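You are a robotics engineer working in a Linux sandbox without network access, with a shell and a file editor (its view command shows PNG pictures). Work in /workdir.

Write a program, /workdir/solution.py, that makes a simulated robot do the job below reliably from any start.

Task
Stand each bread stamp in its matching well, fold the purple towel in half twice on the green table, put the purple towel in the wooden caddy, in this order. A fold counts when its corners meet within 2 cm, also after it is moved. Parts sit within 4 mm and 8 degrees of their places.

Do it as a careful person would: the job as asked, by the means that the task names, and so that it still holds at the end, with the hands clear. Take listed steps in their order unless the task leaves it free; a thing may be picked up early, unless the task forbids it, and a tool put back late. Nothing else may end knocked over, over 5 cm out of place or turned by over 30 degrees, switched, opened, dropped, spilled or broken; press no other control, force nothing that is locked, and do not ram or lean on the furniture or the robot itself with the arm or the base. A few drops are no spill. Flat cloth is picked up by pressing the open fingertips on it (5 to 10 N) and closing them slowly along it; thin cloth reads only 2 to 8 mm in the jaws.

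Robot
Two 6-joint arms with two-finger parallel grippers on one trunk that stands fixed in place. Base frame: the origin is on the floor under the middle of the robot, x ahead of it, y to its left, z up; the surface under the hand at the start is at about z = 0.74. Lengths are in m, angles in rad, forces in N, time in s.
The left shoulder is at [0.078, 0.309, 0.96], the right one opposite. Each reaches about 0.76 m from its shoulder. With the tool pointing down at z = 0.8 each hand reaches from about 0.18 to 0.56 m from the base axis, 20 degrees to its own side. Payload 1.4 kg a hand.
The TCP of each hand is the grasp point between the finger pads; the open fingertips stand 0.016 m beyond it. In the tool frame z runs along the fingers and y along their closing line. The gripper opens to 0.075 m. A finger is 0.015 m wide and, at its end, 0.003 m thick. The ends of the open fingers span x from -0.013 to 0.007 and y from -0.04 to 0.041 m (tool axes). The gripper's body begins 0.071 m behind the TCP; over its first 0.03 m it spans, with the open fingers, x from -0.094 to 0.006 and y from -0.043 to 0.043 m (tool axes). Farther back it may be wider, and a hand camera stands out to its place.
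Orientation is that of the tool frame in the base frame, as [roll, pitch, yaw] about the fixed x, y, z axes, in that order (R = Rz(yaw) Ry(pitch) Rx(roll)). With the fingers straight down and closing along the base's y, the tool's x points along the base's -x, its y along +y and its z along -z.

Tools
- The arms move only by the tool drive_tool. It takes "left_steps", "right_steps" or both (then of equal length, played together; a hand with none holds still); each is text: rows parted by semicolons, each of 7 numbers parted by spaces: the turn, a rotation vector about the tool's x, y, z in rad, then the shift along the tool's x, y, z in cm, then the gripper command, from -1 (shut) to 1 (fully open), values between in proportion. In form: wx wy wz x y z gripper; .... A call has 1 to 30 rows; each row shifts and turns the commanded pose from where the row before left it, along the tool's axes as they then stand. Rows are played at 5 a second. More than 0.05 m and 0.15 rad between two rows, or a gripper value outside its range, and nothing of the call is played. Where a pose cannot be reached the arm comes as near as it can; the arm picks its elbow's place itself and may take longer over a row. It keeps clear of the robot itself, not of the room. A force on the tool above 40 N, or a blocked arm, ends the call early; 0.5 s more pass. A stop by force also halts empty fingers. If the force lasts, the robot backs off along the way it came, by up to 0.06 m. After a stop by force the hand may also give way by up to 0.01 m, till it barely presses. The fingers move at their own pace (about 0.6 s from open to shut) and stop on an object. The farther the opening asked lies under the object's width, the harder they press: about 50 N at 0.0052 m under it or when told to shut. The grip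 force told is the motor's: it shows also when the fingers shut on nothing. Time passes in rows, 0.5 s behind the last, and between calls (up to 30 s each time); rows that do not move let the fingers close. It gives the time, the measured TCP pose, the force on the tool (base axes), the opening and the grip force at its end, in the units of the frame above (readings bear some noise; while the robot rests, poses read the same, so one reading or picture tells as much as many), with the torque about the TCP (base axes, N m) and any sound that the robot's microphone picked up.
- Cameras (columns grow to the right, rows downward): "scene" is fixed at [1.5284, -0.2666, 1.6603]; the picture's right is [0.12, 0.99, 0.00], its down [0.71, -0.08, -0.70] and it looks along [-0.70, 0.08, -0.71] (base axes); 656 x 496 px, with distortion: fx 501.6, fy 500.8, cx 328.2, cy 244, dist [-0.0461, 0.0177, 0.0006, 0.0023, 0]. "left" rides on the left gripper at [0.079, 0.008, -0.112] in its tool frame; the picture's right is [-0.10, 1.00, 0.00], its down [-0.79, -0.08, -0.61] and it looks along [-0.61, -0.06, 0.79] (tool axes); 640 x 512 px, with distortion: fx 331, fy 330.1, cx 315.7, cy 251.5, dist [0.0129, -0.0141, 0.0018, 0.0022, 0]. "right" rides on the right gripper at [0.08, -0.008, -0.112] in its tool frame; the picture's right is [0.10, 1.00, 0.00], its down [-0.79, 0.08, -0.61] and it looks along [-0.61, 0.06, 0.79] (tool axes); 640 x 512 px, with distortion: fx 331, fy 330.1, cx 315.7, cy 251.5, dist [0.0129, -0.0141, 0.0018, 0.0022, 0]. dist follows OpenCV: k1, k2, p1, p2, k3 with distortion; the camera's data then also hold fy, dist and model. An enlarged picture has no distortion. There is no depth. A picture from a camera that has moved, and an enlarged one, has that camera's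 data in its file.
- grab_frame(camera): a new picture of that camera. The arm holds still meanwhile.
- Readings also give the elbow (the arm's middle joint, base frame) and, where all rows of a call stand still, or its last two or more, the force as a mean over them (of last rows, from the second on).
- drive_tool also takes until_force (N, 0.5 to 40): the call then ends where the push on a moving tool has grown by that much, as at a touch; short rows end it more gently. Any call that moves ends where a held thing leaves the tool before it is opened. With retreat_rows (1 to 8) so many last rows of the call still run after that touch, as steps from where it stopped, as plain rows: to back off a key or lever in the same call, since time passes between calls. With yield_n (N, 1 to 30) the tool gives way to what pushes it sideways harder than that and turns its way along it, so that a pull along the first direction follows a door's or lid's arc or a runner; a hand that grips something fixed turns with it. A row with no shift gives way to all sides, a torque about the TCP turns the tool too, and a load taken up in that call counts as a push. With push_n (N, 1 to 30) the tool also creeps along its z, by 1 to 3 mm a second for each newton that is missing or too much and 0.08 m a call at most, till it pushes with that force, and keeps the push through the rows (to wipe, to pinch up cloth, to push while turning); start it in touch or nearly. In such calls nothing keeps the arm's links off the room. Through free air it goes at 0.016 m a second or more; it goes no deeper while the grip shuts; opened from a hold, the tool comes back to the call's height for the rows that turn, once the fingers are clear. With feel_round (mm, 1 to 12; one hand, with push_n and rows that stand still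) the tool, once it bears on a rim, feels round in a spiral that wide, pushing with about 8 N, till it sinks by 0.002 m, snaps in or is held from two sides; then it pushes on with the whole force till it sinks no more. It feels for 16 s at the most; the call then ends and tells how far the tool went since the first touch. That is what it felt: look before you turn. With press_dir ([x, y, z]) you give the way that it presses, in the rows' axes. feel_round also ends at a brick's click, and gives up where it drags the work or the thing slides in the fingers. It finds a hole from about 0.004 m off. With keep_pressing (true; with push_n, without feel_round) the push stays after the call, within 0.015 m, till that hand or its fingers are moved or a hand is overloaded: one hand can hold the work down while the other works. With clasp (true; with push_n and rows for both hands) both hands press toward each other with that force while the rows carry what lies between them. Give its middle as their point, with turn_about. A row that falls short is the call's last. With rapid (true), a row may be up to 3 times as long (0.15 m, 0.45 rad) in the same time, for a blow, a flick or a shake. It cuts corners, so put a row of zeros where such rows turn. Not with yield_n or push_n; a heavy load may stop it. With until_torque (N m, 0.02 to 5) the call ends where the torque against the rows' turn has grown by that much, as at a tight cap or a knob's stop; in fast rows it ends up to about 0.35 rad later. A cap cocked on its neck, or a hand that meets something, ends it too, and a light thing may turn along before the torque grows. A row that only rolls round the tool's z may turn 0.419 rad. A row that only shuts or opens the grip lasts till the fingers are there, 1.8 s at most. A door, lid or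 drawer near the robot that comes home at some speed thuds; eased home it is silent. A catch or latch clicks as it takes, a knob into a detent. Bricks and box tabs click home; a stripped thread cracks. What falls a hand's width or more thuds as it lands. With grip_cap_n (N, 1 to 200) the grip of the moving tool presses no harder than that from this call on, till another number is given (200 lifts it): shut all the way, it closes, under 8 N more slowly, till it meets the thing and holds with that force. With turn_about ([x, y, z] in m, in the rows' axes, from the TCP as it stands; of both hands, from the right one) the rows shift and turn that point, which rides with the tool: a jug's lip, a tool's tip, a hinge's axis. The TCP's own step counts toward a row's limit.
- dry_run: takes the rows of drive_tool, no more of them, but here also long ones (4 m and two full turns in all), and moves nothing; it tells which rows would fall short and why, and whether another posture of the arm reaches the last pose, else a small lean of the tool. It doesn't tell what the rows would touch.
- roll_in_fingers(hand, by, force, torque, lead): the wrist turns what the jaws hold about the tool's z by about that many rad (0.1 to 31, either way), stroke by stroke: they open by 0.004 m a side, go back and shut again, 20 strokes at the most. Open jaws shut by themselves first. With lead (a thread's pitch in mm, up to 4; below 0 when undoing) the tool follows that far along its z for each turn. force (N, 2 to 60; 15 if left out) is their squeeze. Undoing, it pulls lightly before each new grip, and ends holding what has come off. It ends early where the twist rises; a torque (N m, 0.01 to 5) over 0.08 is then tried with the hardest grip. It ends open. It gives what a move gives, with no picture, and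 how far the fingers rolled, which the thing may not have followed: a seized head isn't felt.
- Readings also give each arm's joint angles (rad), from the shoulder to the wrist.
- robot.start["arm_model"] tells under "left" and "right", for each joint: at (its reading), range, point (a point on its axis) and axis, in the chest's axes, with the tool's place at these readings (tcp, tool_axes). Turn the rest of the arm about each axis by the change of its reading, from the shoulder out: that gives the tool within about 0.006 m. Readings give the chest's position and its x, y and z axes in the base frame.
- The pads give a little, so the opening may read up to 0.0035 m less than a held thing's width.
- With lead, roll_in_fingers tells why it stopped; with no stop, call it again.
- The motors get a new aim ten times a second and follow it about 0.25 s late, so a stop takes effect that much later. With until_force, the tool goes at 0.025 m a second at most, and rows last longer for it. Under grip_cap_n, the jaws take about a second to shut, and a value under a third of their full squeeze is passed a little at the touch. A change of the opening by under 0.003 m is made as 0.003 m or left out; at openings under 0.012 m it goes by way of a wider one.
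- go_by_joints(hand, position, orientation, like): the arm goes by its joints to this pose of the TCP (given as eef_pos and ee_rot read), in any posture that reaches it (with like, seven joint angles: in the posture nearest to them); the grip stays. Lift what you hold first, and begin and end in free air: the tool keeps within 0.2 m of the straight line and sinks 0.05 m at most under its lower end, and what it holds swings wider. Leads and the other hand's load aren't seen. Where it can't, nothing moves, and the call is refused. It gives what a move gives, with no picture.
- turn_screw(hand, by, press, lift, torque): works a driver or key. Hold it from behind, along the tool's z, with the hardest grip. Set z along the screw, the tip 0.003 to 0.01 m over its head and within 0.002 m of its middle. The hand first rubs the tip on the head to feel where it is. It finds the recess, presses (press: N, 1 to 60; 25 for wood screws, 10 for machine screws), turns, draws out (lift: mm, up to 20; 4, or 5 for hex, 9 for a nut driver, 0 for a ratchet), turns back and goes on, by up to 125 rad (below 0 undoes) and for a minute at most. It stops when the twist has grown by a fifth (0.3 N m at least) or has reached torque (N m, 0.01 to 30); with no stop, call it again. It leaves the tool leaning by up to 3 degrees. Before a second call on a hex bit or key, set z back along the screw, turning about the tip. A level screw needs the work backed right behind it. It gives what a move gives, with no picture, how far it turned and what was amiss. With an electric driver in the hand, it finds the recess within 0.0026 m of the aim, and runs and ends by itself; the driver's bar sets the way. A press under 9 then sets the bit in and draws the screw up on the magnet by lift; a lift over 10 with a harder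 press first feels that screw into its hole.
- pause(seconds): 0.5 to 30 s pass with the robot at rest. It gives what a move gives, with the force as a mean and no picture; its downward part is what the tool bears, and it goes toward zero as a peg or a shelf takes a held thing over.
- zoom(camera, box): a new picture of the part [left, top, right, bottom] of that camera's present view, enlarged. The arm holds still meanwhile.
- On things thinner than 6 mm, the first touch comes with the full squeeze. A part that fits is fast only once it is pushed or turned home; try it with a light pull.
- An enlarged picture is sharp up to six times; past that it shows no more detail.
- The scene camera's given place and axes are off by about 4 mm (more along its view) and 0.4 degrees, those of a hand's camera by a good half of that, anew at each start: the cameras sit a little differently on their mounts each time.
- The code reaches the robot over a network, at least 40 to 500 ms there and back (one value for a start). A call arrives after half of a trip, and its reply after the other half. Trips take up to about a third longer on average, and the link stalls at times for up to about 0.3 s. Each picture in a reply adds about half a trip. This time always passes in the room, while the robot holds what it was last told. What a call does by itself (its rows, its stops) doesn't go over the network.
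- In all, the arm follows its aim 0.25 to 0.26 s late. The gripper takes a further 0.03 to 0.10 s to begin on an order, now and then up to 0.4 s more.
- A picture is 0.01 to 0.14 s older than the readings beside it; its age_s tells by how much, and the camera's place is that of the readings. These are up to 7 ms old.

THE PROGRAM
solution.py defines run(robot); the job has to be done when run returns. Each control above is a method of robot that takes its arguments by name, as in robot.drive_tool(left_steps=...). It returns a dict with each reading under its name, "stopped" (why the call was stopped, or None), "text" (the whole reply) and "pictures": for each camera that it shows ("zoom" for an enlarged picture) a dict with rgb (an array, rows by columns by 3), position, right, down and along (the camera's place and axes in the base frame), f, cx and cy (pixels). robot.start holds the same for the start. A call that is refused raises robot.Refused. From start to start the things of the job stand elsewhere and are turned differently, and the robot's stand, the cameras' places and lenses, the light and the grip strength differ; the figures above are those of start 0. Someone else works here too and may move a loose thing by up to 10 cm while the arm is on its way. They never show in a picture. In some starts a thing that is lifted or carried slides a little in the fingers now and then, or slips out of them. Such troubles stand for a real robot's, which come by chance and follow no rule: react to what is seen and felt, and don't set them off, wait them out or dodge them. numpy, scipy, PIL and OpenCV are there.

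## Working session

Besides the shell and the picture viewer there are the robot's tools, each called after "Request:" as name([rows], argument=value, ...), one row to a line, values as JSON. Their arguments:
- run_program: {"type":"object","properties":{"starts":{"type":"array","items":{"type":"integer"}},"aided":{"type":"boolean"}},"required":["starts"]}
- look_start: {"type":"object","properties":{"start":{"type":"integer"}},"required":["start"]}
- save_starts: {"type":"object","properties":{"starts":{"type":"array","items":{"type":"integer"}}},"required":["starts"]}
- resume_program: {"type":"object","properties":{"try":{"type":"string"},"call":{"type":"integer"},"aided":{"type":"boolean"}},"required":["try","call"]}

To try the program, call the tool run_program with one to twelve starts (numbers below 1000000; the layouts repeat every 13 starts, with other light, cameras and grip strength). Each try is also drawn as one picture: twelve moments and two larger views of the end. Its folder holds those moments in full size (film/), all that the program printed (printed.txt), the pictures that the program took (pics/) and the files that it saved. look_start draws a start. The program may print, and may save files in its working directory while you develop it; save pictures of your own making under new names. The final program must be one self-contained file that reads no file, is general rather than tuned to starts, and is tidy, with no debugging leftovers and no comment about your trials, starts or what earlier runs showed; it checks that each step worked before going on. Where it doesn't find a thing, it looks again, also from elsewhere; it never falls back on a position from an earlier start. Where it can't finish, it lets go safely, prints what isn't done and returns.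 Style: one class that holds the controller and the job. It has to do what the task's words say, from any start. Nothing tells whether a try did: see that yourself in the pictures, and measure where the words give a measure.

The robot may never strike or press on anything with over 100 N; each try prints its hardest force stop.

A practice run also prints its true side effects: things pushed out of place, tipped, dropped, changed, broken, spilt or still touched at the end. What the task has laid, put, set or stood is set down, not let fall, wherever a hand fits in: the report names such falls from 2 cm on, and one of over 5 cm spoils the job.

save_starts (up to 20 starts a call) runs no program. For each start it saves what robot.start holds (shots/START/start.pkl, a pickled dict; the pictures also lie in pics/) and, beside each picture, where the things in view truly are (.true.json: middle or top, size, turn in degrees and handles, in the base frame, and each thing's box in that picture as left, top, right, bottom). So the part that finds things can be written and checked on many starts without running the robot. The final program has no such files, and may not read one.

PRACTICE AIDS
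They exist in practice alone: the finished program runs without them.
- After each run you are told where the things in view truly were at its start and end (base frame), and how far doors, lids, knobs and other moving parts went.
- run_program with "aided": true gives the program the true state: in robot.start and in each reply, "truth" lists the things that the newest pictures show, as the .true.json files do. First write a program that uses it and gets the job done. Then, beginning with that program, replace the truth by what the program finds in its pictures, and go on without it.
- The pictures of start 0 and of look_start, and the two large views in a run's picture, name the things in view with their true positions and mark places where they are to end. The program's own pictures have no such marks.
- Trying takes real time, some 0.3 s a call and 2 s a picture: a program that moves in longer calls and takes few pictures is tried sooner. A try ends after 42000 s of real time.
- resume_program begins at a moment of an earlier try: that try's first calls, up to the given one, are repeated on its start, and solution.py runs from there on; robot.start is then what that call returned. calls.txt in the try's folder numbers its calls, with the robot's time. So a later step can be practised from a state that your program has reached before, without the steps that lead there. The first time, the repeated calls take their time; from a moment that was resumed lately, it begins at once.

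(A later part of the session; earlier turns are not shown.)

```bash
cd /workdir; cat src/a_stamps.py src/a_clear.py src/b_job.py
```

```text
# ---------------------------------------------------------------- finding the stamps

def axes_along(way):
    """The least turn that takes z to this direction."""
    normal = np.cross(Z, way)
    return turn(normal / (np.linalg.norm(normal) + 1e-12) * np.arccos(np.clip(way[2], -1, 1)))


def lowest_point(kind, ways):
    """How far above its origin a stamp ends downward, for these directions from its head to its handle."""
    radius, along = stamp_profile(kind).T
    return (along * ways[..., 2:] - radius * np.hypot(ways[..., :1], ways[..., 1:2])).min(-1)


def resting_way(kind, angle):
    """The direction from head to handle of a stamp that lies flat."""
    return unit(level(angle) - (HEAD_RADIUS[kind] - 0.0124) / 0.06 * Z)


def stamp_likeness(views, kind, origins, ways):
    """How well the views' colours suit a stamp at each of these origins and directions."""
    r, total = HEAD_RADIUS[kind], 0
    band = np.array([[0.022, r * np.sin(angle), r * np.cos(angle)] for angle in np.linspace(-1, 1, 5)])
    wood = np.array([[0.031, 0, 0.6 * r], [0.045, 0, 0], [0.06, 0, 0], [0.075, 0.008, 0], [0.075, -0.008, 0], [0.087, 0, 0]])
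    beside = np.array([[0.055, 0.017, 0], [0.055, -0.017, 0], [0.08, 0.018, 0], [0.08, -0.018, 0], [0.102, 0, 0],
                       [0.02, r + 0.005, 0], [0.02, -r - 0.005, 0]])
    for view in views:
        side = unit(np.cross(ways, view.t - origins))
        frames = np.stack([ways, side, np.cross(side, ways)], 1)
        banded, wooden, clear = (project(view, origins[:, None] + points @ frames) for points in (band, wood, beside))
        banded = (chance_at(view, kind, banded).mean(1) - 0.5 * chance_at(view, kind, np.hstack([wooden[:, 1:], clear])).mean(1)).clip(0)
        wooden = (chance_at(view, WOOD, wooden) + 0.5 * chance_at(view, YELLOW, wooden) - 0.3 * chance_at(view, BOARD, wooden)).clip(0, 1)
        total += (0.1 + banded) * wooden.mean(1) ** 2 * (1.3 - chance_at(view, WOOD, clear).mean(1))
    return total


def stamp_guesses(views, kind, others, allowed):
    """Likely poses of a stamp: its band is put on streaks of its colour, and its handle every way that it can rest."""
    ways = [Z] + [resting_way(kind, angle) for angle in np.arange(0, 6.2, 0.2)]
    ways = np.array(ways + [turn(tilt * level(angle)) @ Z for tilt in (0.35, 1.3, 1.9) for angle in np.arange(0, 6.2, 0.4 / np.sin(tilt))])
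    origins, guesses = [], []
    for view in views:
        streak = (cv2.blur(view.chance[kind], (3, 3)) - cv2.blur(view.chance[kind], (17, 17)))[::2, ::2]
        pixels = 2.0 * np.argwhere(streak > 0.12)[np.argsort(-streak[streak > 0.12]), ::-1]
        pixels = pixels[allowed(on_level(view, pixels, TABLE_Z + 0.025))]
        _, colour, owner = cast(view, pixels, others)
        pixels = pixels[(colour != kind) & ~np.isin(owner, [i for i, body in enumerate(others) if not len(body.boxes)])][:300]
        sight = unit(rays(view, pixels))[:, None]
        front = 0.022 * ways + HEAD_RADIUS[kind] * unit(np.cross(ways, np.cross(ways, sight)))
        for floor in TABLE_Z + np.array([0, 0.01]):
            depth = (floor - lowest_point(kind, ways) + front[..., 2] - view.t[2]) / sight[..., 2]
            origins.append((view.t + depth[..., None] * sight - front).reshape(-1, 3))
    origins = np.vstack(origins)
    ways = np.tile(ways, (len(origins) // len(ways), 1))
    scores = stamp_likeness(views, kind, origins, ways) * allowed(origins + 0.06 * ways) * np.where(ways[:, 2] == 1, 1.2, 1)
    while len(guesses) < 6 and scores.max(initial=0) > 0.3 * max([score for score, _ in guesses], default=0.05):
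        origin, way = origins[scores.argmax()], ways[scores.argmax()]
        guesses.append((scores.max(), stamp_body(kind, axes_along(way), origin)))
        scores *= (np.linalg.norm(origins - origin, axis=1) > 0.012) | (ways @ way < 0.95)
    return [stamp for _, stamp in guesses]


def align_stamp(views, stamp, others, reaches, shift=0.004, spin=0.1):
    """Moves a stamp to where the views show it, as far as is likely for these spreads of its shift and its turn."""
    axes, middle = stamp.R, placed(stamp, 0.05 * Z)

    def put(values):
        stamp.R = turn(values[3:]) @ axes
        stamp.t = middle + values[:3] - 0.05 * stamp.R[:, 2]

    return align(views, stamp, put, np.zeros(6), np.r_[shift * np.ones(3), spin * np.ones(3)], reaches, others)


def let_rest(views, stamp, others):
    """Makes a stamp that nearly stands or lies flat do so exactly, on what is under it."""
    middle, way = placed(stamp, 0.05 * Z), stamp.R[:, 2]
    floor = TABLE_Z + max([body.boxes[0, 5] for body in others if len(body.boxes) and covers(body, stamp.t + 0.02 * way)], default=0)
    for wanted in (Z, resting_way(stamp.kind, heading(way))):
        if wanted @ way > 0.993 and abs(stamp.t[2] + lowest_point(stamp.kind, way) - floor) < 0.007:
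            stamp.R, stamp.t = axes_along(wanted), flat(middle - 0.05 * wanted) + (floor - TABLE_Z - lowest_point(stamp.kind, wanted)) * Z
            align_stamp(views, stamp, others, (5, 2), [0.005, 0.005, 1e-6], [1e-5, 1e-5, 0.1])


def score_stamp(views, stamp, others, reaches):
    """Fits a stamp to the views; returns how well its outline and its colours then suit them."""
    share = align_stamp(views, stamp, others, reaches).share
    return share * stamp_likeness(views, stamp.kind, stamp.t[None], stamp.R[None, :, 2])[0]


def find_stamp(views, kind, others, allowed):
    """The stamp of this kind that suits the views best, with its score."""
    guesses = stamp_guesses(views, kind, others, allowed)
    for stamp in guesses:
        stamp.score = score_stamp(views, stamp, others, (6, 4, 2))
    return max(guesses, key=lambda stamp: stamp.score, default=Record(score=0))


# ---------------------------------------------------------------- keeping clear

def hand_points(opening):
    """Points on the fingers, the gripper's body and the camera, in the tool's frame."""
    points = []
    for z, back, thickness in FINGER_SECTIONS:
        for x, y in product(np.linspace(back, 0.008, int((0.008 - back) / 0.013) + 2), opening / 2 + np.array([0, thickness])):
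            points += [(x, y, z), (x, -y, z)]
    points += product(np.linspace(-0.094, 0.006, 8), np.linspace(-0.043, 0.043, 6), [-0.071])
    points += product((-0.094, 0.006), np.linspace(-0.043, 0.043, 6), [-0.087])
    points += product(np.linspace(-0.015, 0.07, 8), (-0.008, 0.008), [-0.117])
    points += [(x, y, z) for x, z in ((0.073, -0.12), (0.092, -0.107), (0.103, -0.124)) for y in (-0.02, -0.007, 0.007, 0.02)]
    return np.array(points)


def stamp_points(stamp):
    """Points on a stamp's surface."""
    rings = [[radius * level(angle) + along * Z for angle in np.arange(12) * np.pi / 6] for radius, along in stamp_profile(stamp.kind)]
    return placed(stamp, np.vstack([rings[i] for i in (1, 3, 6, 8, 10)]))


def gaps(points, bodies):
    """Roughly how far points stay from the table and from these bodies, up to 2 cm."""
    gap = np.minimum(points[..., 2] - TABLE_Z, 0.02)
    for body in bodies:
        near = points[..., 2] < body.t[2] + (0.05 if len(body.boxes) else 0.115)
        local = (points[near] - body.t) @ body.R
        if len(body.boxes):
            found = np.maximum(body.boxes[:, :3] - local[:, None], local[:, None] - body.boxes[:, 3:6]).max(2).min(1)
        else:
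            radius, along = stamp_profile(body.kind)[1:-1].T
            found = np.maximum(np.hypot(*local.T[:2]) - np.interp(local[:, 2], along, radius), abs(local[:, 2] - 0.046) - 0.046)
        gap[near] = np.minimum(gap[near], found)
    return gap


def hand_gaps(positions, axes, opening, bodies):
    """How far the hand stays from everything at each pose; its fingertips may come down to what a thing lies on."""
    points = hand_points(opening)
    return gaps(positions[:, None] + points @ axes.transpose(0, 2, 1) + 0.01 * (points[:, 2:] > -0.015) * Z, bodies).min(1)


def backing(axes):
    """The way along which the open fingers leave a stamp, and come to it."""
    return unit(Z - axes[..., 2])

# ---------------------------------------------------------------- the controller and the job

class Job:
    def __init__(self, robot):
        self.robot, self.reading = robot, robot.start
        self.error = {hand: np.zeros(15) for hand in SIDE}
        self.aim = {hand: self.read_pose(hand) for hand in SIDE}
        self.goal = {hand: Step(*self.aim[hand], FULL_OPENING, 0.0) for hand in SIDE}
        self.trim = {hand: np.zeros(6) for hand in SIDE}
        self.scene_fix = np.eye(3), np.zeros(3)
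        self.overview = self.caddy = self.board = self.table_corner = self.held = self.packet = None
        self.stamps = {}

    # ---- moving

    def read_pose(self, hand):
        return np.array(self.reading[hand + "_eef_pos"]), Rotation.from_euler("xyz", self.reading[hand + "_ee_rot"]).as_matrix()

    def width(self, hand):
        return self.reading[hand + "_width"]

    def true_pose(self, hand, q):
        """Where the tool truly is when the joints read these angles."""
        position, axes = pose_of(hand, q + self.error[hand][JOINTS])
        return position + self.error[hand][BASE], axes

    def joints(self, hand, position, axes):
        """What the joints read when the tool truly is at this pose."""
        return joints_of(hand, position - self.error[hand][BASE], axes, self.error[hand][JOINTS])[0]

    def pose(self, hand):
        """Where the tool truly is."""
        return self.true_pose(hand, joints_of(hand, *self.read_pose(hand))[0])

    def room(self, hand, position, axes):
        """The room to the limits of reach at a true pose; below 0 the pose can't be reached."""
        return joints_of(hand, position - self.error[hand][BASE], axes, self.error[hand][JOINTS])[1]

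    def drive(self, plans, pace=0.045, **options):
        """Leads one hand or both through lists of steps; returns why the robot stopped, or None."""
        rows = {hand: [self.goal[hand]] for hand in plans}
        for stage in zip(*plans.values()):
            count = 1
            for hand, wish in zip(plans, stage):
                start = rows[hand][-1]
                end = start._replace(**{name: value for name, value in wish._asdict().items() if value is not None})
                rows[hand].append(end)
                count = max(count, wish.rows or 1, np.linalg.norm(end.position - start.position) / pace + abs(end.push - start.push) / 4,
                            np.linalg.norm(turn_between(start.axes, end.axes)) / 0.135 + abs(end.push - start.push) / 7)
            for row in rows.values():
                row[-1:] = [between(*row[-2:], part) for part in np.linspace(0, 1, int(np.ceil(count)) + 1)[1:]]
        for hand, row in rows.items():
            if min(self.room(hand, step.position, step.axes) for step in row[1:]) < -0.02:
                raise Trouble(f"the {hand} hand can't reach that far")
        for first in range(1, len(row), 30):
            steps = {hand + "_steps": ";".join(self.row_to(hand, step) for step in row[first:first + 30]) for hand, row in rows.items()}
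            self.reading = self.robot.drive_tool(**steps, **options)
            stop = self.reading["stopped"] or ("out of reach" if "out of reach" in self.reading["text"] else None)
            if stop:
                for hand in plans:
                    self.take_over(hand)
                return stop
        return None

    def lead(self, plans, pace=0.045):
        """Drives through steps that nothing should stop."""
        stop = self.drive(plans, pace)
        if stop:
            raise Trouble(f"a hand was stopped: {stop}")

    def row_to(self, hand, step):
        """The row that leads on to a step. To push down, the soft joints are aimed as far past it as they will yield."""
        q = self.joints(hand, step.position, step.axes) + self.trim[hand]
        if step.push:
            heights = np.array([fingertips(*self.true_pose(hand, q + 1e-4 * one))[2] for one in np.eye(7, 6)])
            q = q - step.push * (heights[:6] - heights[6]) / 1e-4 / JOINT_STIFFNESS
        (position, axes), (old_position, old_axes) = pose_of(hand, q), self.aim[hand]
        self.aim[hand], self.goal[hand] = (position, axes), step
        row = *turn_between(old_axes, axes), *(100 * (position - old_position) @ old_axes), 2 * step.opening / FULL_OPENING - 1
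        return " ".join(f"{value:.5f}" for value in row)

    def take_over(self, hand):
        """Goes on from where the tool is, as the robot does after a stop."""
        self.aim[hand], self.trim[hand] = self.read_pose(hand), np.zeros(6)
        self.goal[hand] = Step(*self.pose(hand), self.goal[hand].opening, 0.0)

    def sweep(self, hand, start, end, count=None):
        """Steps that lead from one step to another by even turns of the joints."""
        first, last = self.joints(hand, *start[:2]), self.joints(hand, *end[:2])
        count = count or int(abs(last - first).max() / 0.25) + 1
        return [Step(*self.true_pose(hand, q), end.opening, end.push) for q in np.linspace(first, last, count + 1)[1:]]

    def swing(self, targets):
        """Sweeps of equal length that lead each hand to its target."""
        count = max(len(self.sweep(hand, self.goal[hand], target)) for hand, target in targets.items())
        return {hand: self.sweep(hand, self.goal[hand], target, count) for hand, target in targets.items()}

    def rest_pose(self, hand):
        position = np.array([0.24, 0.42 * SIDE[hand], 1.06])
        return position, tool_axes(heading(position - shoulder(hand)), 0.3)

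    def park(self, *hands):
        self.drive(self.swing({hand: Step(*self.rest_pose(hand), FULL_OPENING) for hand in hands}))

    # ---- looking

    def scene_view(self, point=None, width=None):
        """A picture from the scene camera: all of it, or enlarged to this width around a point."""
        if point is None:
            picture = self.robot.grab_frame(camera="scene")["pictures"]["scene"]
        else:
            size = np.array(self.overview.image.shape[1::-1])
            half = np.minimum(width * self.overview.K[0, 0] / np.linalg.norm(point - self.overview.t) / 2, size[0] / 2) * size / size[0]
            middle = np.clip(project(self.overview, point), half, size - half)
            picture = self.robot.zoom(camera="scene", box=[int(value) for value in (*(middle - half), *(middle + half))])["pictures"]["zoom"]
        view = make_view(picture)
        view.R, view.t = self.scene_fix[0] @ view.R, view.t + self.scene_fix[1]
        if point is None:
            self.overview = view
        return view

    def hand_view(self, hand):
        view = make_view(self.robot.grab_frame(camera=hand)["pictures"][hand])
        position, axes = self.read_pose(hand)
        view.hand, view.joints = hand, joints_of(hand, position, axes)[0]
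        view.mount = axes.T @ view.R, (view.t - position) @ axes
        view.R, view.t = self.hand_camera(view)
        return view

    def mounted(self, view):
        """The true axes and place, in the tool's frame, of the camera that took a hand's picture."""
        (axes, origin), error = view.mount, self.error[view.hand]
        return axes @ turn(error[CAMERA_TURN]), origin + axes @ error[CAMERA_SHIFT]

    def hand_camera(self, view):
        (position, axes), (mount_axes, mount_origin) = self.true_pose(view.hand, view.joints), self.mounted(view)
        return axes @ mount_axes, position + axes @ mount_origin

    def look_at(self, hand, point, distance, tilt=0.0, roll=0.0, swerve=0.0):
        """A hand's picture that has the point in the part that the fingers leave free."""
        for swerve, tilt, distance in product(swerve * np.linspace(1, 0, 6), np.arange(tilt, 1.2, 0.1), distance + np.arange(3) * 0.05):
            axes = tool_axes(heading(point - shoulder(hand)) + swerve, tilt, roll)
            position = point - axes @ (distance * np.array([-0.34, 0, 0.94]) + [0.079, 0, -0.112])
            if position[2] > TABLE_Z + 0.15 and self.room(hand, position, axes) > 0.08:
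                self.drive({hand: self.swing({hand: Step(position, axes, FULL_OPENING)})[hand] + [Step(rows=1)]})
                return self.hand_view(hand)
        raise Trouble(f"the {hand} hand has no view of {point.round(2)}")

    # ---- calibration

    def find_caddy(self):
        """Finds the caddy with the scene camera; returns the enlarged view of it."""
        axes, origin = find_rectangle(self.scene_view(), (WOOD, WHITE), (0.145, 0.14), TABLE_Z + 0.015)
        view, fits = self.scene_view(origin, 0.62), []
        for quarter in range(4):
            caddy = caddy_body(axes @ turn(quarter * np.pi / 2 * Z), origin)
            caddy.t = on_level(view, project(view, origin) + best_shift(view, caddy, 24)[0], TABLE_Z)
            align_flat([view], caddy, (14, 8, 4))
            fits.append((best_shift(view, caddy, 0)[1], caddy))
        score, self.caddy = max(fits, key=lambda fit: fit[0])
        if score < 0.45:
            raise Trouble("the caddy was not found")
        align_flat([view], self.caddy, (3, 2))
        return view

    def calibrate(self):
        """Finds the errors of both arms and of the scene camera, and the caddy's place, from views of the caddy."""
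        self.park(*SIDE)
        scene, sightings, finger_ends = self.find_caddy(), [], []
        for hand in (RIGHT, LEFT):
            views = [self.hand_view(hand)]
            for distance, tilt, roll in ((0.36, 0.0, 0.0), (0.3, 0.5, 0.8), (0.32, 0.4, -0.8)):
                views.append(self.look_at(hand, placed(self.caddy, 0.03 * Y), distance, tilt, roll))
                fit = align_camera(views[-1], self.caddy, 50)
                if fit.share > 0.5 and fit.count > 250:
                    spread = np.linalg.inv(fit.certainty) + np.diag(np.repeat([0.002, 0.0006], 3) ** 2)
                    sightings.append((views[-1], np.linalg.cholesky(np.linalg.inv(spread)).T))
                    self.fit_errors(sightings, finger_ends)
            pixels = fingertip_pixels(views)
            finger_ends += [(views[0], pixels)] * (pixels is not None)
            self.park(hand)
        if min(sum(view.hand == hand for view, _ in sightings) for hand in SIDE) < 2:
            raise Trouble("the hands' cameras don't see the caddy well")
        axes, origin = scene.R, scene.t
        shift, spin = self.fit_errors(sightings, finger_ends)
        self.caddy.R, self.caddy.t = spin @ self.caddy.R, self.caddy.t + shift
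        align_camera(scene, self.caddy, 50, (0.01, 0.012))
        self.scene_fix = scene.R @ axes.T @ self.scene_fix[0], scene.t - origin + self.scene_fix[1]
        self.table_corner = near_right_corner(self.scene_view(), self.caddy.t)

    def fit_errors(self, sightings, finger_ends):
        """Fits the arms' errors to where the hands' cameras saw the caddy and their own fingers.

        Returns the shift and the turn of the caddy that go with them.
        """
        def residuals(values):
            self.error = {LEFT: values[:15], RIGHT: values[15:30]}
            shift, spin = np.array([*values[30:32], 0]), turn(values[32] * Z)
            misses = [values / np.r_[ERROR_SPREAD, ERROR_SPREAD, 0.015, 0.015, 0.006]]
            for hand in SIDE:  # pointing down ahead of its shoulder, a hand is within millimetres of where it reads
                ahead = shoulder(hand) + [0.34, 0, -0.11]
                misses.append((self.true_pose(hand, joints_of(hand, ahead, tool_axes(0, 0))[0])[0] - ahead) / 0.004)
            for view, weight in sightings:
                axes, origin = self.hand_camera(view)
                misses.append(weight @ np.r_[turn_between(spin @ view.R, axes), origin - spin @ (view.t - self.caddy.t) - self.caddy.t - shift])
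            for view, pixels in finger_ends:
                axes, origin = self.mounted(view)
                misses.append((project(Record(K=view.K, R=axes, t=origin), FINGER_ENDS) - pixels).ravel() / 0.5)
            return np.concatenate(misses)

        solution = least_squares(residuals, np.zeros(33), x_scale=0.01, loss="soft_l1", f_scale=2)
        self.fit_log = solution
        residuals(solution.x)
        for hand in SIDE:
            self.goal[hand] = Step(*self.true_pose(hand, joints_of(hand, *self.aim[hand])[0]), *self.goal[hand][2:])
        return np.array([*solution.x[30:32], 0]), turn(solution.x[32] * Z)
```

```bash
cd /workdir; cat src/c_a_stamps.py src/c_b_stamps.py
```

```text
    # ---- planning the moves of the stamps

    def bodies(self, without=None):
        return [self.caddy, self.board] + [stamp for kind, stamp in self.stamps.items() if kind != without]

    def well(self, kind):
        return placed(self.caddy, WELLS[kind])

    def in_well(self, stamp):
        miss = stamp.t - self.well(stamp.kind)
        return np.hypot(*miss[:2]) < 0.008 and abs(miss[2]) < 0.008 and stamp.R[2, 2] > 0.985

    def pose_costs(self, positions, axes, opening, bodies):
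        """How tight, in reach and in space, these poses of the left hand are, along with the ways to and from them."""
        shifts = 0 * Z, 0.03 * Z, 0.03 * backing(axes), HOVER * backing(axes)
        room, gap = np.min([self.room(LEFT, positions + shift, axes) for shift in shifts], 0), np.full(len(axes), 0.02)
        for shift in shifts:
            open_ = (room > 0.03) & (gap > 0.003)
            gap[open_] = np.minimum(gap[open_], hand_gaps((positions + shift)[open_], axes[open_], opening, bodies))
        return np.where((room > 0.03) & (gap > 0.003), 4 * (0.25 - room).clip(0) + 150 * (0.011 - gap).clip(0), np.inf)

    def grasps(self, stamp):
        """The ways to take a stamp, cheapest first: of each sort, tilt and side the best. A firm one suits to stand it up."""
        way, stands = stamp.R[:, 2], stamp.R[2, 2] > 0.7
        angles = np.array(list(product(np.radians(np.arange(-35, 65, 3)), np.arange(36) * np.pi / 18)))
        level_axes = np.array([tool_axes(heading(way) + azimuth, tilt) for tilt, azimuth in angles])
        sorts = [(0, 0.066, 0, 0, 0.048, True)]  # cost, place along the stamp and along the fingers, roll about the stamp, opening, firm
        if not stands:
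            wide = min(FULL_OPENING, 2 * HEAD_RADIUS[stamp.kind] + 0.02)
            sorts += [(0.3, 0.052, 0, 0, 0.048, True), (0.3, 0.066, 0, 0, 0.07, False), (1, 0.018, 0, 0, wide, False)]
            sorts += [(cost, along, 0.007, roll, wide, False) for cost, along in ((2, 0.018), (4, 0.011)) for roll in (0, 0.4, -0.4)]
        floor, found = stamp.t[2] + lowest_point(stamp.kind, way), []
        for cost, along, depth, roll, opening, firm in sorts:
            axes = (axes_along(way) if stands else turn(roll * way)) @ level_axes
            positions, skew = placed(stamp, along * Z) - axes @ [-0.003 + 0.7 * depth, 0, depth], abs(np.arcsin(axes[:, :, 1] @ way))
            lowest = floor + 0.002 - 0.016 * axes[:, 2, 2] + abs(axes[:, 2, :2]) @ [0.008, opening / 2]
            positions[:, 2] = np.maximum(positions[:, 2], lowest)
            some = np.flatnonzero(skew < (0.01 if firm else 0.9 if along > 0.03 else 0.4))
            slant = np.arccos(-axes[some, :, 2] @ way) if firm and not stands else angles[some, 0]
            costs = cost + 2 * skew[some] + 0.8 * abs(slant - 0.35) + self.pose_costs(positions[some], axes[some], opening, self.bodies())
            groups = angles[some, 0] + 10 * (not stands) * (np.cos(angles[some, 1]) > 0)
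            for group in set(groups[costs < np.inf]):
                best = np.where(groups == group, costs, np.inf).argmin()
                found.append(Record(cost=costs[best], step=Step(positions[some[best]], axes[some[best]], opening), firm=firm, along=along))
        return sorted(found, key=lambda grasp: grasp.cost)

    def placings(self, stamp, step, goals, upright):
        """The cheapest ways to set a stamp, held as by this step, on one of the goals: standing, or else lying."""
        way = stamp.R[:, 2]
        wanted = Z if upright else resting_way(stamp.kind, heading(way))
        spins = np.array([turn(angle * Z) for angle in np.arange(-18, 18) * np.pi / 18] * len(goals))
        turns, goals = spins @ axes_along(wanted) @ axes_along(way).T, np.repeat(goals, 36, 0)
        origins = goals - 0.046 * turns @ way * [1, 1, 0] - lowest_point(stamp.kind, wanted) * Z
        positions, axes = origins + turns @ (step.position - stamp.t), turns @ step.axes
        costs = self.pose_costs(positions, axes, step.opening, self.bodies(stamp.kind))
        costs += 0.15 * abs(self.joints(LEFT, positions, axes) - self.joints(LEFT, *step[:2])).max(1)
        if not upright:  # lying across the way from the shoulder, and not far from it, a stamp is easily stood up
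            out = goals - flat(shoulder(LEFT))
            costs += 10 * abs(np.linalg.norm(out, axis=1) - 0.42) + abs((unit(out) * (turns @ way)).sum(1))
        return [Record(cost=costs[i], step=Step(positions[i], axes[i], 0.0), goal=goals[i], stamp=stamp_body(stamp.kind, turns[i] @ stamp.R, origins[i]))
                for i in np.argsort(costs)[:6] if costs[i] < np.inf]

    def free_spots(self, kind):
        """Places on the table, left of the caddy, with room for a stamp and the hand."""
        spots = table_grid(self.table_corner + [0.22, TABLE_LENGTH - 0.25, 0], (0.15, 0.18), 0.03, 0).reshape(-1, 3)
        rings = spots[:, None] + np.array([reach * level(angle) + height * Z for reach in (0, 0.025, 0.05) for angle in range(6) for height in (0.008, 0.02)])
        spots = spots[gaps(rings, self.bodies(kind)).min(1) > 0.006]
        return spots[np.argsort(abs(np.linalg.norm(spots - flat(shoulder(LEFT)), axis=1) - 0.42))[:12]]

    def standing_move(self, stamp, goals):
        """The cheapest move that stands a stamp on one of the goals, or None."""
        best = None
        for grasp in self.grasps(stamp):
            if grasp.firm and (best is None or grasp.cost < best.cost):
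                for placing in self.placings(stamp, grasp.step, goals, True)[:1]:
                    if best is None or grasp.cost + placing.cost < best.cost:
                        best = Record(cost=grasp.cost + placing.cost, stamp=stamp, grasp=grasp, goals=placing.goal[None], upright=True)
        return best

    def fetching_move(self, stamp, spots):
        """The move that lays a stamp where it can best be stood up, or None."""
        choices = [(grasp.cost + placing.cost, grasp, placing) for grasp in self.grasps(stamp)[:8]
                   for placing in self.placings(stamp, grasp.step, spots, False)[:1]]
        for cost, grasp, placing in sorted(choices, key=lambda choice: choice[0]):
            return Record(cost=cost, stamp=stamp, grasp=grasp, goals=spots, upright=False)
        return None

    def move_for(self, stamp, stage):
        """A stamp's move into its well (stage 0), to stand on the table (1) or to lie within easy reach (2)."""
        goals = self.free_spots(stamp.kind) if stage else self.well(stamp.kind)[None]
        move = len(goals) and (self.fetching_move if stage == 2 else self.standing_move)(stamp, goals)
        if move:
            move.stage = stage
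            move.cost += 2 * stage - 0.15 * stamp.kind
        return move

    def next_move(self, stamps):
        """The best move among these stamps; the far wells come first, as nearer stamps would hide them."""
        moves = []
        for stage in range(3):
            if min([move.cost for move in moves], default=np.inf) > 2 * stage:
                moves += filter(None, [self.move_for(stamp, stage) for stamp in stamps if stage < 2 or stamp.R[2, 2] <= 0.7])
        if not moves:
            raise Trouble("there is no way to take the " + " or the ".join(STAMP_NAMES[stamp.kind] for stamp in stamps) + " stamp")
        return min(moves, key=lambda move: move.cost)

    # ---- handling the stamps

    def follow_caddy(self, scene):
        """Follows the caddy, and the stamps in it, to where a view from the scene camera shows it; returns how far that is."""
        old, moved, seated = self.caddy, Record(**vars(self.caddy)), self.seated()
        shift, score = best_shift(scene, moved, 60, seated)
        if score > 1.2 * best_shift(scene, moved, 2, seated)[1]:
            moved.t = on_level(scene, project(scene, moved.t) + shift, TABLE_Z)
        fit = align_flat([scene], moved, others=seated)
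        self.note(caddy_share=fit.share, moved=moved.t - self.caddy.t, shift=shift, score=score)
        if fit.share < 0.35:
            self.find_caddy()
        elif np.linalg.norm(moved.t - old.t) > 0.002:
            self.caddy = moved
        self.stamps.update({stamp.kind: self.in_its_well(stamp.kind) for stamp in seated})
        return np.linalg.norm(self.caddy.t - old.t)

    def in_its_well(self, kind):
        return stamp_body(kind, np.eye(3), self.well(kind))

    def seated(self):
        return [stamp for stamp in self.stamps.values() if self.in_well(stamp)]

    def survey(self):
        """Finds the caddy, the board and every stamp, looking from more sides while one is missing."""
        middle, seated = placed(self.caddy, np.array([0.04, 0.17, 0.03])), [stamp.kind for stamp in self.seated()]
        views = [self.scene_view(middle, 0.78)]
        self.follow_caddy(views[0])
        self.stamps, self.board = {}, board_body(*find_rectangle(views[0], (BOARD, WHITE, WOOD), (0.16, 0.04), TABLE_Z + 0.01, [self.caddy]))
        align_flat(views, self.board, others=[self.caddy])

        def on_table(points):
            return (points[:, 0] > self.table_corner[0] - 0.02) & (abs(points - middle) < [0.38, 0.4, 1]).all(1)

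        def beside_caddy(points):
            return on_table(points) & ~covers(self.caddy, points)

        for point, swerve, allowed in ((self.board.t - 0.04 * Y, 1.2, beside_caddy), (self.well(WHITE), 1.2, on_table), (middle, -0.6, on_table)):
            views.append(self.look_at(LEFT, flat(point) + 0.03 * Z, 0.36, 0.4, swerve=swerve))
            self.fix_view(views[-1], [self.in_its_well(kind) for kind in seated])
            for kind in (RED, BLUE, GREEN, WHITE, YELLOW):
                if kind not in self.stamps:
                    at_home = self.in_its_well(kind)
                    score = score_stamp(views, at_home, self.bodies(), (3, 2)) + 0.1 * (kind in seated)
                    stamp = find_stamp(views, kind, self.bodies(), allowed)
                    self.note(kind=kind, score=stamp.score, seated=score, off=at_home.t - self.well(kind))
                    if score > max(0.12, 0.5 * stamp.score) and self.in_well(at_home):
                        self.stamps[kind] = self.in_its_well(kind)
                    elif stamp.score > 0.3:
                        let_rest(views, stamp, self.bodies())
                        self.stamps[kind] = stamp
            if len(self.stamps) == len(WELLS):
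                break

    def fix_view(self, view, others=()):
        """Corrects the camera of a hand's picture by the caddy; returns whether that is seen well enough."""
        axes, origin = view.R, view.t
        fit = align_camera(view, self.caddy, 12, (0.015, 0.003), others)
        self.note(caddy=fit.share, count=fit.count, values=fit.values)
        if fit.share < 0.5 or fit.count < 100:
            view.R, view.t = axes, origin
        return view.t is not origin

    def go(self, *steps, pace=0.035):
        self.lead({LEFT: steps}, pace)

    def settle(self, step, back, within):
        """Brings the tool to a step from a little way back, till it truly rests there.

        The soft joints stop short by their friction, but alike each time that they come the same way.
        """
        for tries in range(4):
            self.go(step._replace(position=step.position + back, rows=2), step, pace=0.015)
            (position, axes), goal = self.pose(LEFT), self.goal[LEFT]
            miss = (position - goal.position) * [1, 1, 0.4]
            if tries == 3 or np.linalg.norm(miss) + 0.05 * np.linalg.norm(turn_between(axes, goal.axes)) < within:
                return
            self.trim[LEFT] = self.trim[LEFT] + (0.9 - 0.15 * tries) * (self.joints(LEFT, *goal[:2]) - self.joints(LEFT, position, axes)).clip(-0.04, 0.04)

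    def raised(self, step, rise, hand=LEFT):
        """The step moved up, and toward the shoulder as far as the arm's reach asks for."""
        inward = unit(flat(shoulder(hand)) - flat(step.position))
        positions = step.position + rise * (Z + np.arange(0, 2, 0.1)[:, None] * inward)
        return step._replace(position=positions[(self.room(hand, positions, step.axes) > 0.02).argmax()])

    def travel(self, hand, end):
        """Leads a hand, with the stamp that it may hold, to a step by the lowest way that keeps clear."""
        self.trim[hand], start = np.zeros(6), self.goal[hand]
        end = end._replace(opening=start.opening if end.opening is None else end.opening, push=0.0)
        bodies, routes = self.bodies(self.held and self.held.kind), []
        for top in min(start.position[2], end.position[2]) + np.arange(0.01, 0.2, 0.02):
            up, down = (self.raised(step, max(0, top - step.position[2]), hand) for step in (start, end))
            corners = [start, up, *self.sweep(hand, up, down), end]
            poses = [between(*pair, part) for pair in zip(corners, corners[1:]) for part in np.linspace(0, 1, 7)[1:]]
            positions, axes = np.array([pose.position for pose in poses]), np.array([pose.axes for pose in poses])
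            gap = hand_gaps(positions, axes, end.opening if self.held is None else self.width(hand), bodies)
            if self.held:
                gap = np.minimum(gap, gaps(positions[:, None] + stamp_points(self.held) @ axes.transpose(0, 2, 1), bodies).min(1))
            away = np.minimum(*(np.linalg.norm(positions - step.position, axis=1) for step in (start, end)))
            lack = (np.minimum(0.014, 0.3 * away) - gap).max() + 10 * max(0, -self.room(hand, positions, axes).min())
            routes.append((max(lack, 0) + 0.001 * top, corners))
            if lack <= 0:
                break
        self.note(routes=len(routes), lack=lack)
        self.lead({hand: min(routes, key=lambda route: route[0])[1][1:]}, 0.028 if self.held else 0.04)

    def see_held(self, view):
        """Notes how the stamp sits in the hand, from a picture; returns it as it hangs in the room."""
        pose, others, fits = self.pose(LEFT), self.bodies(self.held.kind), []
        for swing, slide in product((0, 0.2, -0.2, 0.45, -0.45), (0, 0.008, -0.008, 0.017)):
            stamp = carried(self.held, HAND, (pose[0], pose[1] @ turn(swing * Y)))
            stamp.t = stamp.t - slide * stamp.R[:, 2]
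            fit = align_stamp([view], stamp, others, (10, 5, 3, 2), 0.002, 0.1)
            fits.append((fit.share * (fit.count > 25) - 0.1 * abs(swing) - 3 * abs(slide), stamp))
            if fits[0][0] > 0.4:
                break
        share, stamp = max(fits, key=lambda fit: fit[0])
        self.note(held=share, first=fits[0][0], count=fit.count)
        if share < 0.2 or self.width(LEFT) < 0.012:
            raise Trouble(f"the {STAMP_NAMES[stamp.kind]} stamp is not seen in the hand")
        self.held = carried(stamp, pose, HAND)
        return stamp

    def take(self, stamp, grasp):
        """Looks at a stamp from close by, grips it where it is now and lifts it."""
        step, others = grasp.step, self.bodies(stamp.kind)
        self.travel(LEFT, step._replace(position=step.position + HOVER * backing(step.axes)))
        view, seen = self.hand_view(LEFT), stamp_body(stamp.kind, stamp.R, stamp.t)
        seen.t = seen.t + view.R[:, :2] @ best_shift(view, seen, 20, others)[0] / view.K[0, 0] * np.linalg.norm(seen.t - view.t)
        fit = align_stamp([view], seen, others, (6, 4, 2), 0.002, [0.01, 0.01, 0.05])
        self.note(seen=fit.share, count=fit.count, shift=seen.t - stamp.t, way=seen.R[:, 2])
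        if fit.share < 0.35 or seen.R[:, 2] @ stamp.R[:, 2] < 0.97:
            raise Trouble(f"the {STAMP_NAMES[stamp.kind]} stamp is not where it was")
        self.stamps[stamp.kind] = seen
        spin = turn(np.cross(stamp.R[:, 2], seen.R[:, 2]))
        position, axes = seen.t + spin @ (step.position - stamp.t), spin @ step.axes
        self.settle(Step(position + 0.012 * backing(axes), axes), 0.03 * backing(axes), 0.003)
        self.go(Step(position - 0.002 * Z))
        self.held = carried(seen, self.pose(LEFT), HAND)
        self.held.t[1] -= placed(self.held, grasp.along * Z)[1]
        self.go(Step(opening=0.0), Step(rows=1))
        if self.width(LEFT) < 0.012:
            self.held = None
            raise Trouble(f"the fingers missed the {STAMP_NAMES[stamp.kind]} stamp")
        self.trim[LEFT] = np.zeros(6)
        self.go(self.raised(self.goal[LEFT], 0.035), pace=0.018)

    def put(self, goals, upright, opening):
        """Carries the stamp over one of the goals, aims it there by the hand's picture and sets it down."""
        stamp = self.see_held(self.hand_view(LEFT)) if upright else carried(self.held, HAND, self.pose(LEFT))
        placings = self.placings(stamp, Step(*self.pose(LEFT), opening), goals, upright)
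        if not placings:
            raise Trouble(f"the {STAMP_NAMES[stamp.kind]} stamp sits badly in the hand")
        step, goal, into_well = placings[0].step, placings[0].goal, covers(self.caddy, placings[0].goal)
        rise = 0.023 if into_well else 0.008
        self.travel(LEFT, self.raised(step, rise + 0.012))
        for _ in range(5):
            position, axes = self.pose(LEFT)
            if upright:
                view, up = self.hand_view(LEFT), Z
                stamp = self.see_held(view)
                if into_well:
                    goal, up = self.see_well(view, stamp)
                spin = turn(np.cross(stamp.R[:, 2], up))
                step = Step(goal + spin @ (position - stamp.t), spin @ axes)
                self.note(fix=step.position + rise * Z - position, spin=turn_between(axes, step.axes))
            self.settle(step._replace(position=step.position + rise * Z), 0.02 * Z, 0.0013 if into_well else 0.004)
            if np.linalg.norm(turn_between(axes, step.axes)) < 0.12:
                self.go(Step(step.position + 0.004 * Z), Step(step.position - 0.004 * Z), pace=0.008)
                self.note(over=self.pose(LEFT)[0] - step.position)
                if self.pose(LEFT)[0][2] < step.position[2] + 0.007:
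                    return self.release(opening)
                self.go(self.raised(step, rise + 0.015))
        raise Trouble(f"the {STAMP_NAMES[stamp.kind]} stamp does not go down at its place")

    def see_well(self, view, stamp):
        """The bottom of a stamp's well and the way up from it, as seen from the hand that holds the stamp."""
        fixed = Record(**vars(view))
        if not self.fix_view(fixed, [stamp, *self.bodies(stamp.kind)[1:]]):
            raise Trouble("the caddy is not where it was")
        caddy = carried(self.caddy, (fixed.t, fixed.R), (view.t, view.R))
        return placed(caddy, WELLS[stamp.kind]), caddy.R[:, 2]

    def release(self, opening):
        """Lets go of the stamp, backs off and checks that it stays as it was set."""
        stamp, (position, axes) = carried(self.held, HAND, self.pose(LEFT)), self.goal[LEFT][:2]
        kind, into_well = stamp.kind, np.linalg.norm(stamp.t - self.well(stamp.kind)) < 0.015
        self.stamps[kind], self.held = self.in_its_well(kind) if into_well else stamp, None
        self.go(Step(opening=opening), Step(position + 0.03 * backing(axes)), Step(position + HOVER * backing(axes)), pace=0.018)
        view, stamp, others = self.hand_view(LEFT), Record(**vars(self.stamps[kind])), self.bodies(kind)
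        if into_well:
            self.fix_view(view, self.bodies()[1:])
        fit = align_stamp([view], stamp, others, (10, 5, 3, 2), 0.002, 0.05)
        self.note(left=fit.share, count=fit.count, values=fit.values, well=stamp.t - self.well(kind))
        if fit.share < 0.35 or into_well and not self.in_well(stamp):
            raise Trouble(f"the {STAMP_NAMES[kind]} stamp did not stay as it was set")
        if not into_well:
            let_rest([view], stamp, others)
            self.stamps[kind] = stamp

    def clear_left_hand(self):
        """Sets down what the left hand may still hold, opens it and lifts it clear."""
        for upright in (True, False):
            if self.held and self.width(LEFT) > 0.012:
                with suppress(Trouble):
                    self.put(self.free_spots(self.held.kind), upright, 0.06)
        if self.held and self.width(LEFT) > 0.012:
            height = stamp_points(carried(self.held, HAND, self.pose(LEFT)))[:, 2].min() - TABLE_Z
            with suppress(Trouble):
                self.drive({LEFT: [Step(self.goal[LEFT].position - height * Z)]}, until_force=8)
        self.held, self.trim[LEFT], step = None, np.zeros(6), self.goal[LEFT]
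        steps = [Step(opening=max(0.048, step.opening))]
        if step.position[2] < TABLE_Z + 0.12:
            step = self.raised(step._replace(position=step.position - 0.025 * step.axes[:, 2], opening=None, push=0.0), 0.025)
            steps += [step, self.raised(step, max(0, TABLE_Z + 0.19 - step.position[2]))]
        with suppress(Trouble):
            self.drive({LEFT: steps}, 0.025)

    def stand_stamps(self):
        """Brings every stamp into its well, and looks at all of them again after a mishap and at the end."""
        for _ in range(4):
            try:
                self.survey()
                if len(self.seated()) == len(WELLS):
                    return self.park(LEFT)
                for _ in range(12):
                    waiting = [stamp for stamp in self.stamps.values() if not self.in_well(stamp)]
                    if waiting:
                        move = self.next_move(waiting)
                        self.take(move.stamp, move.grasp)
                        self.put(move.goals, move.upright, move.grasp.step.opening)
            except Trouble as trouble:
                print(f"Looking again: {trouble}.")
            self.clear_left_hand()
        raise Trouble("not every stamp stands in its well")
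```

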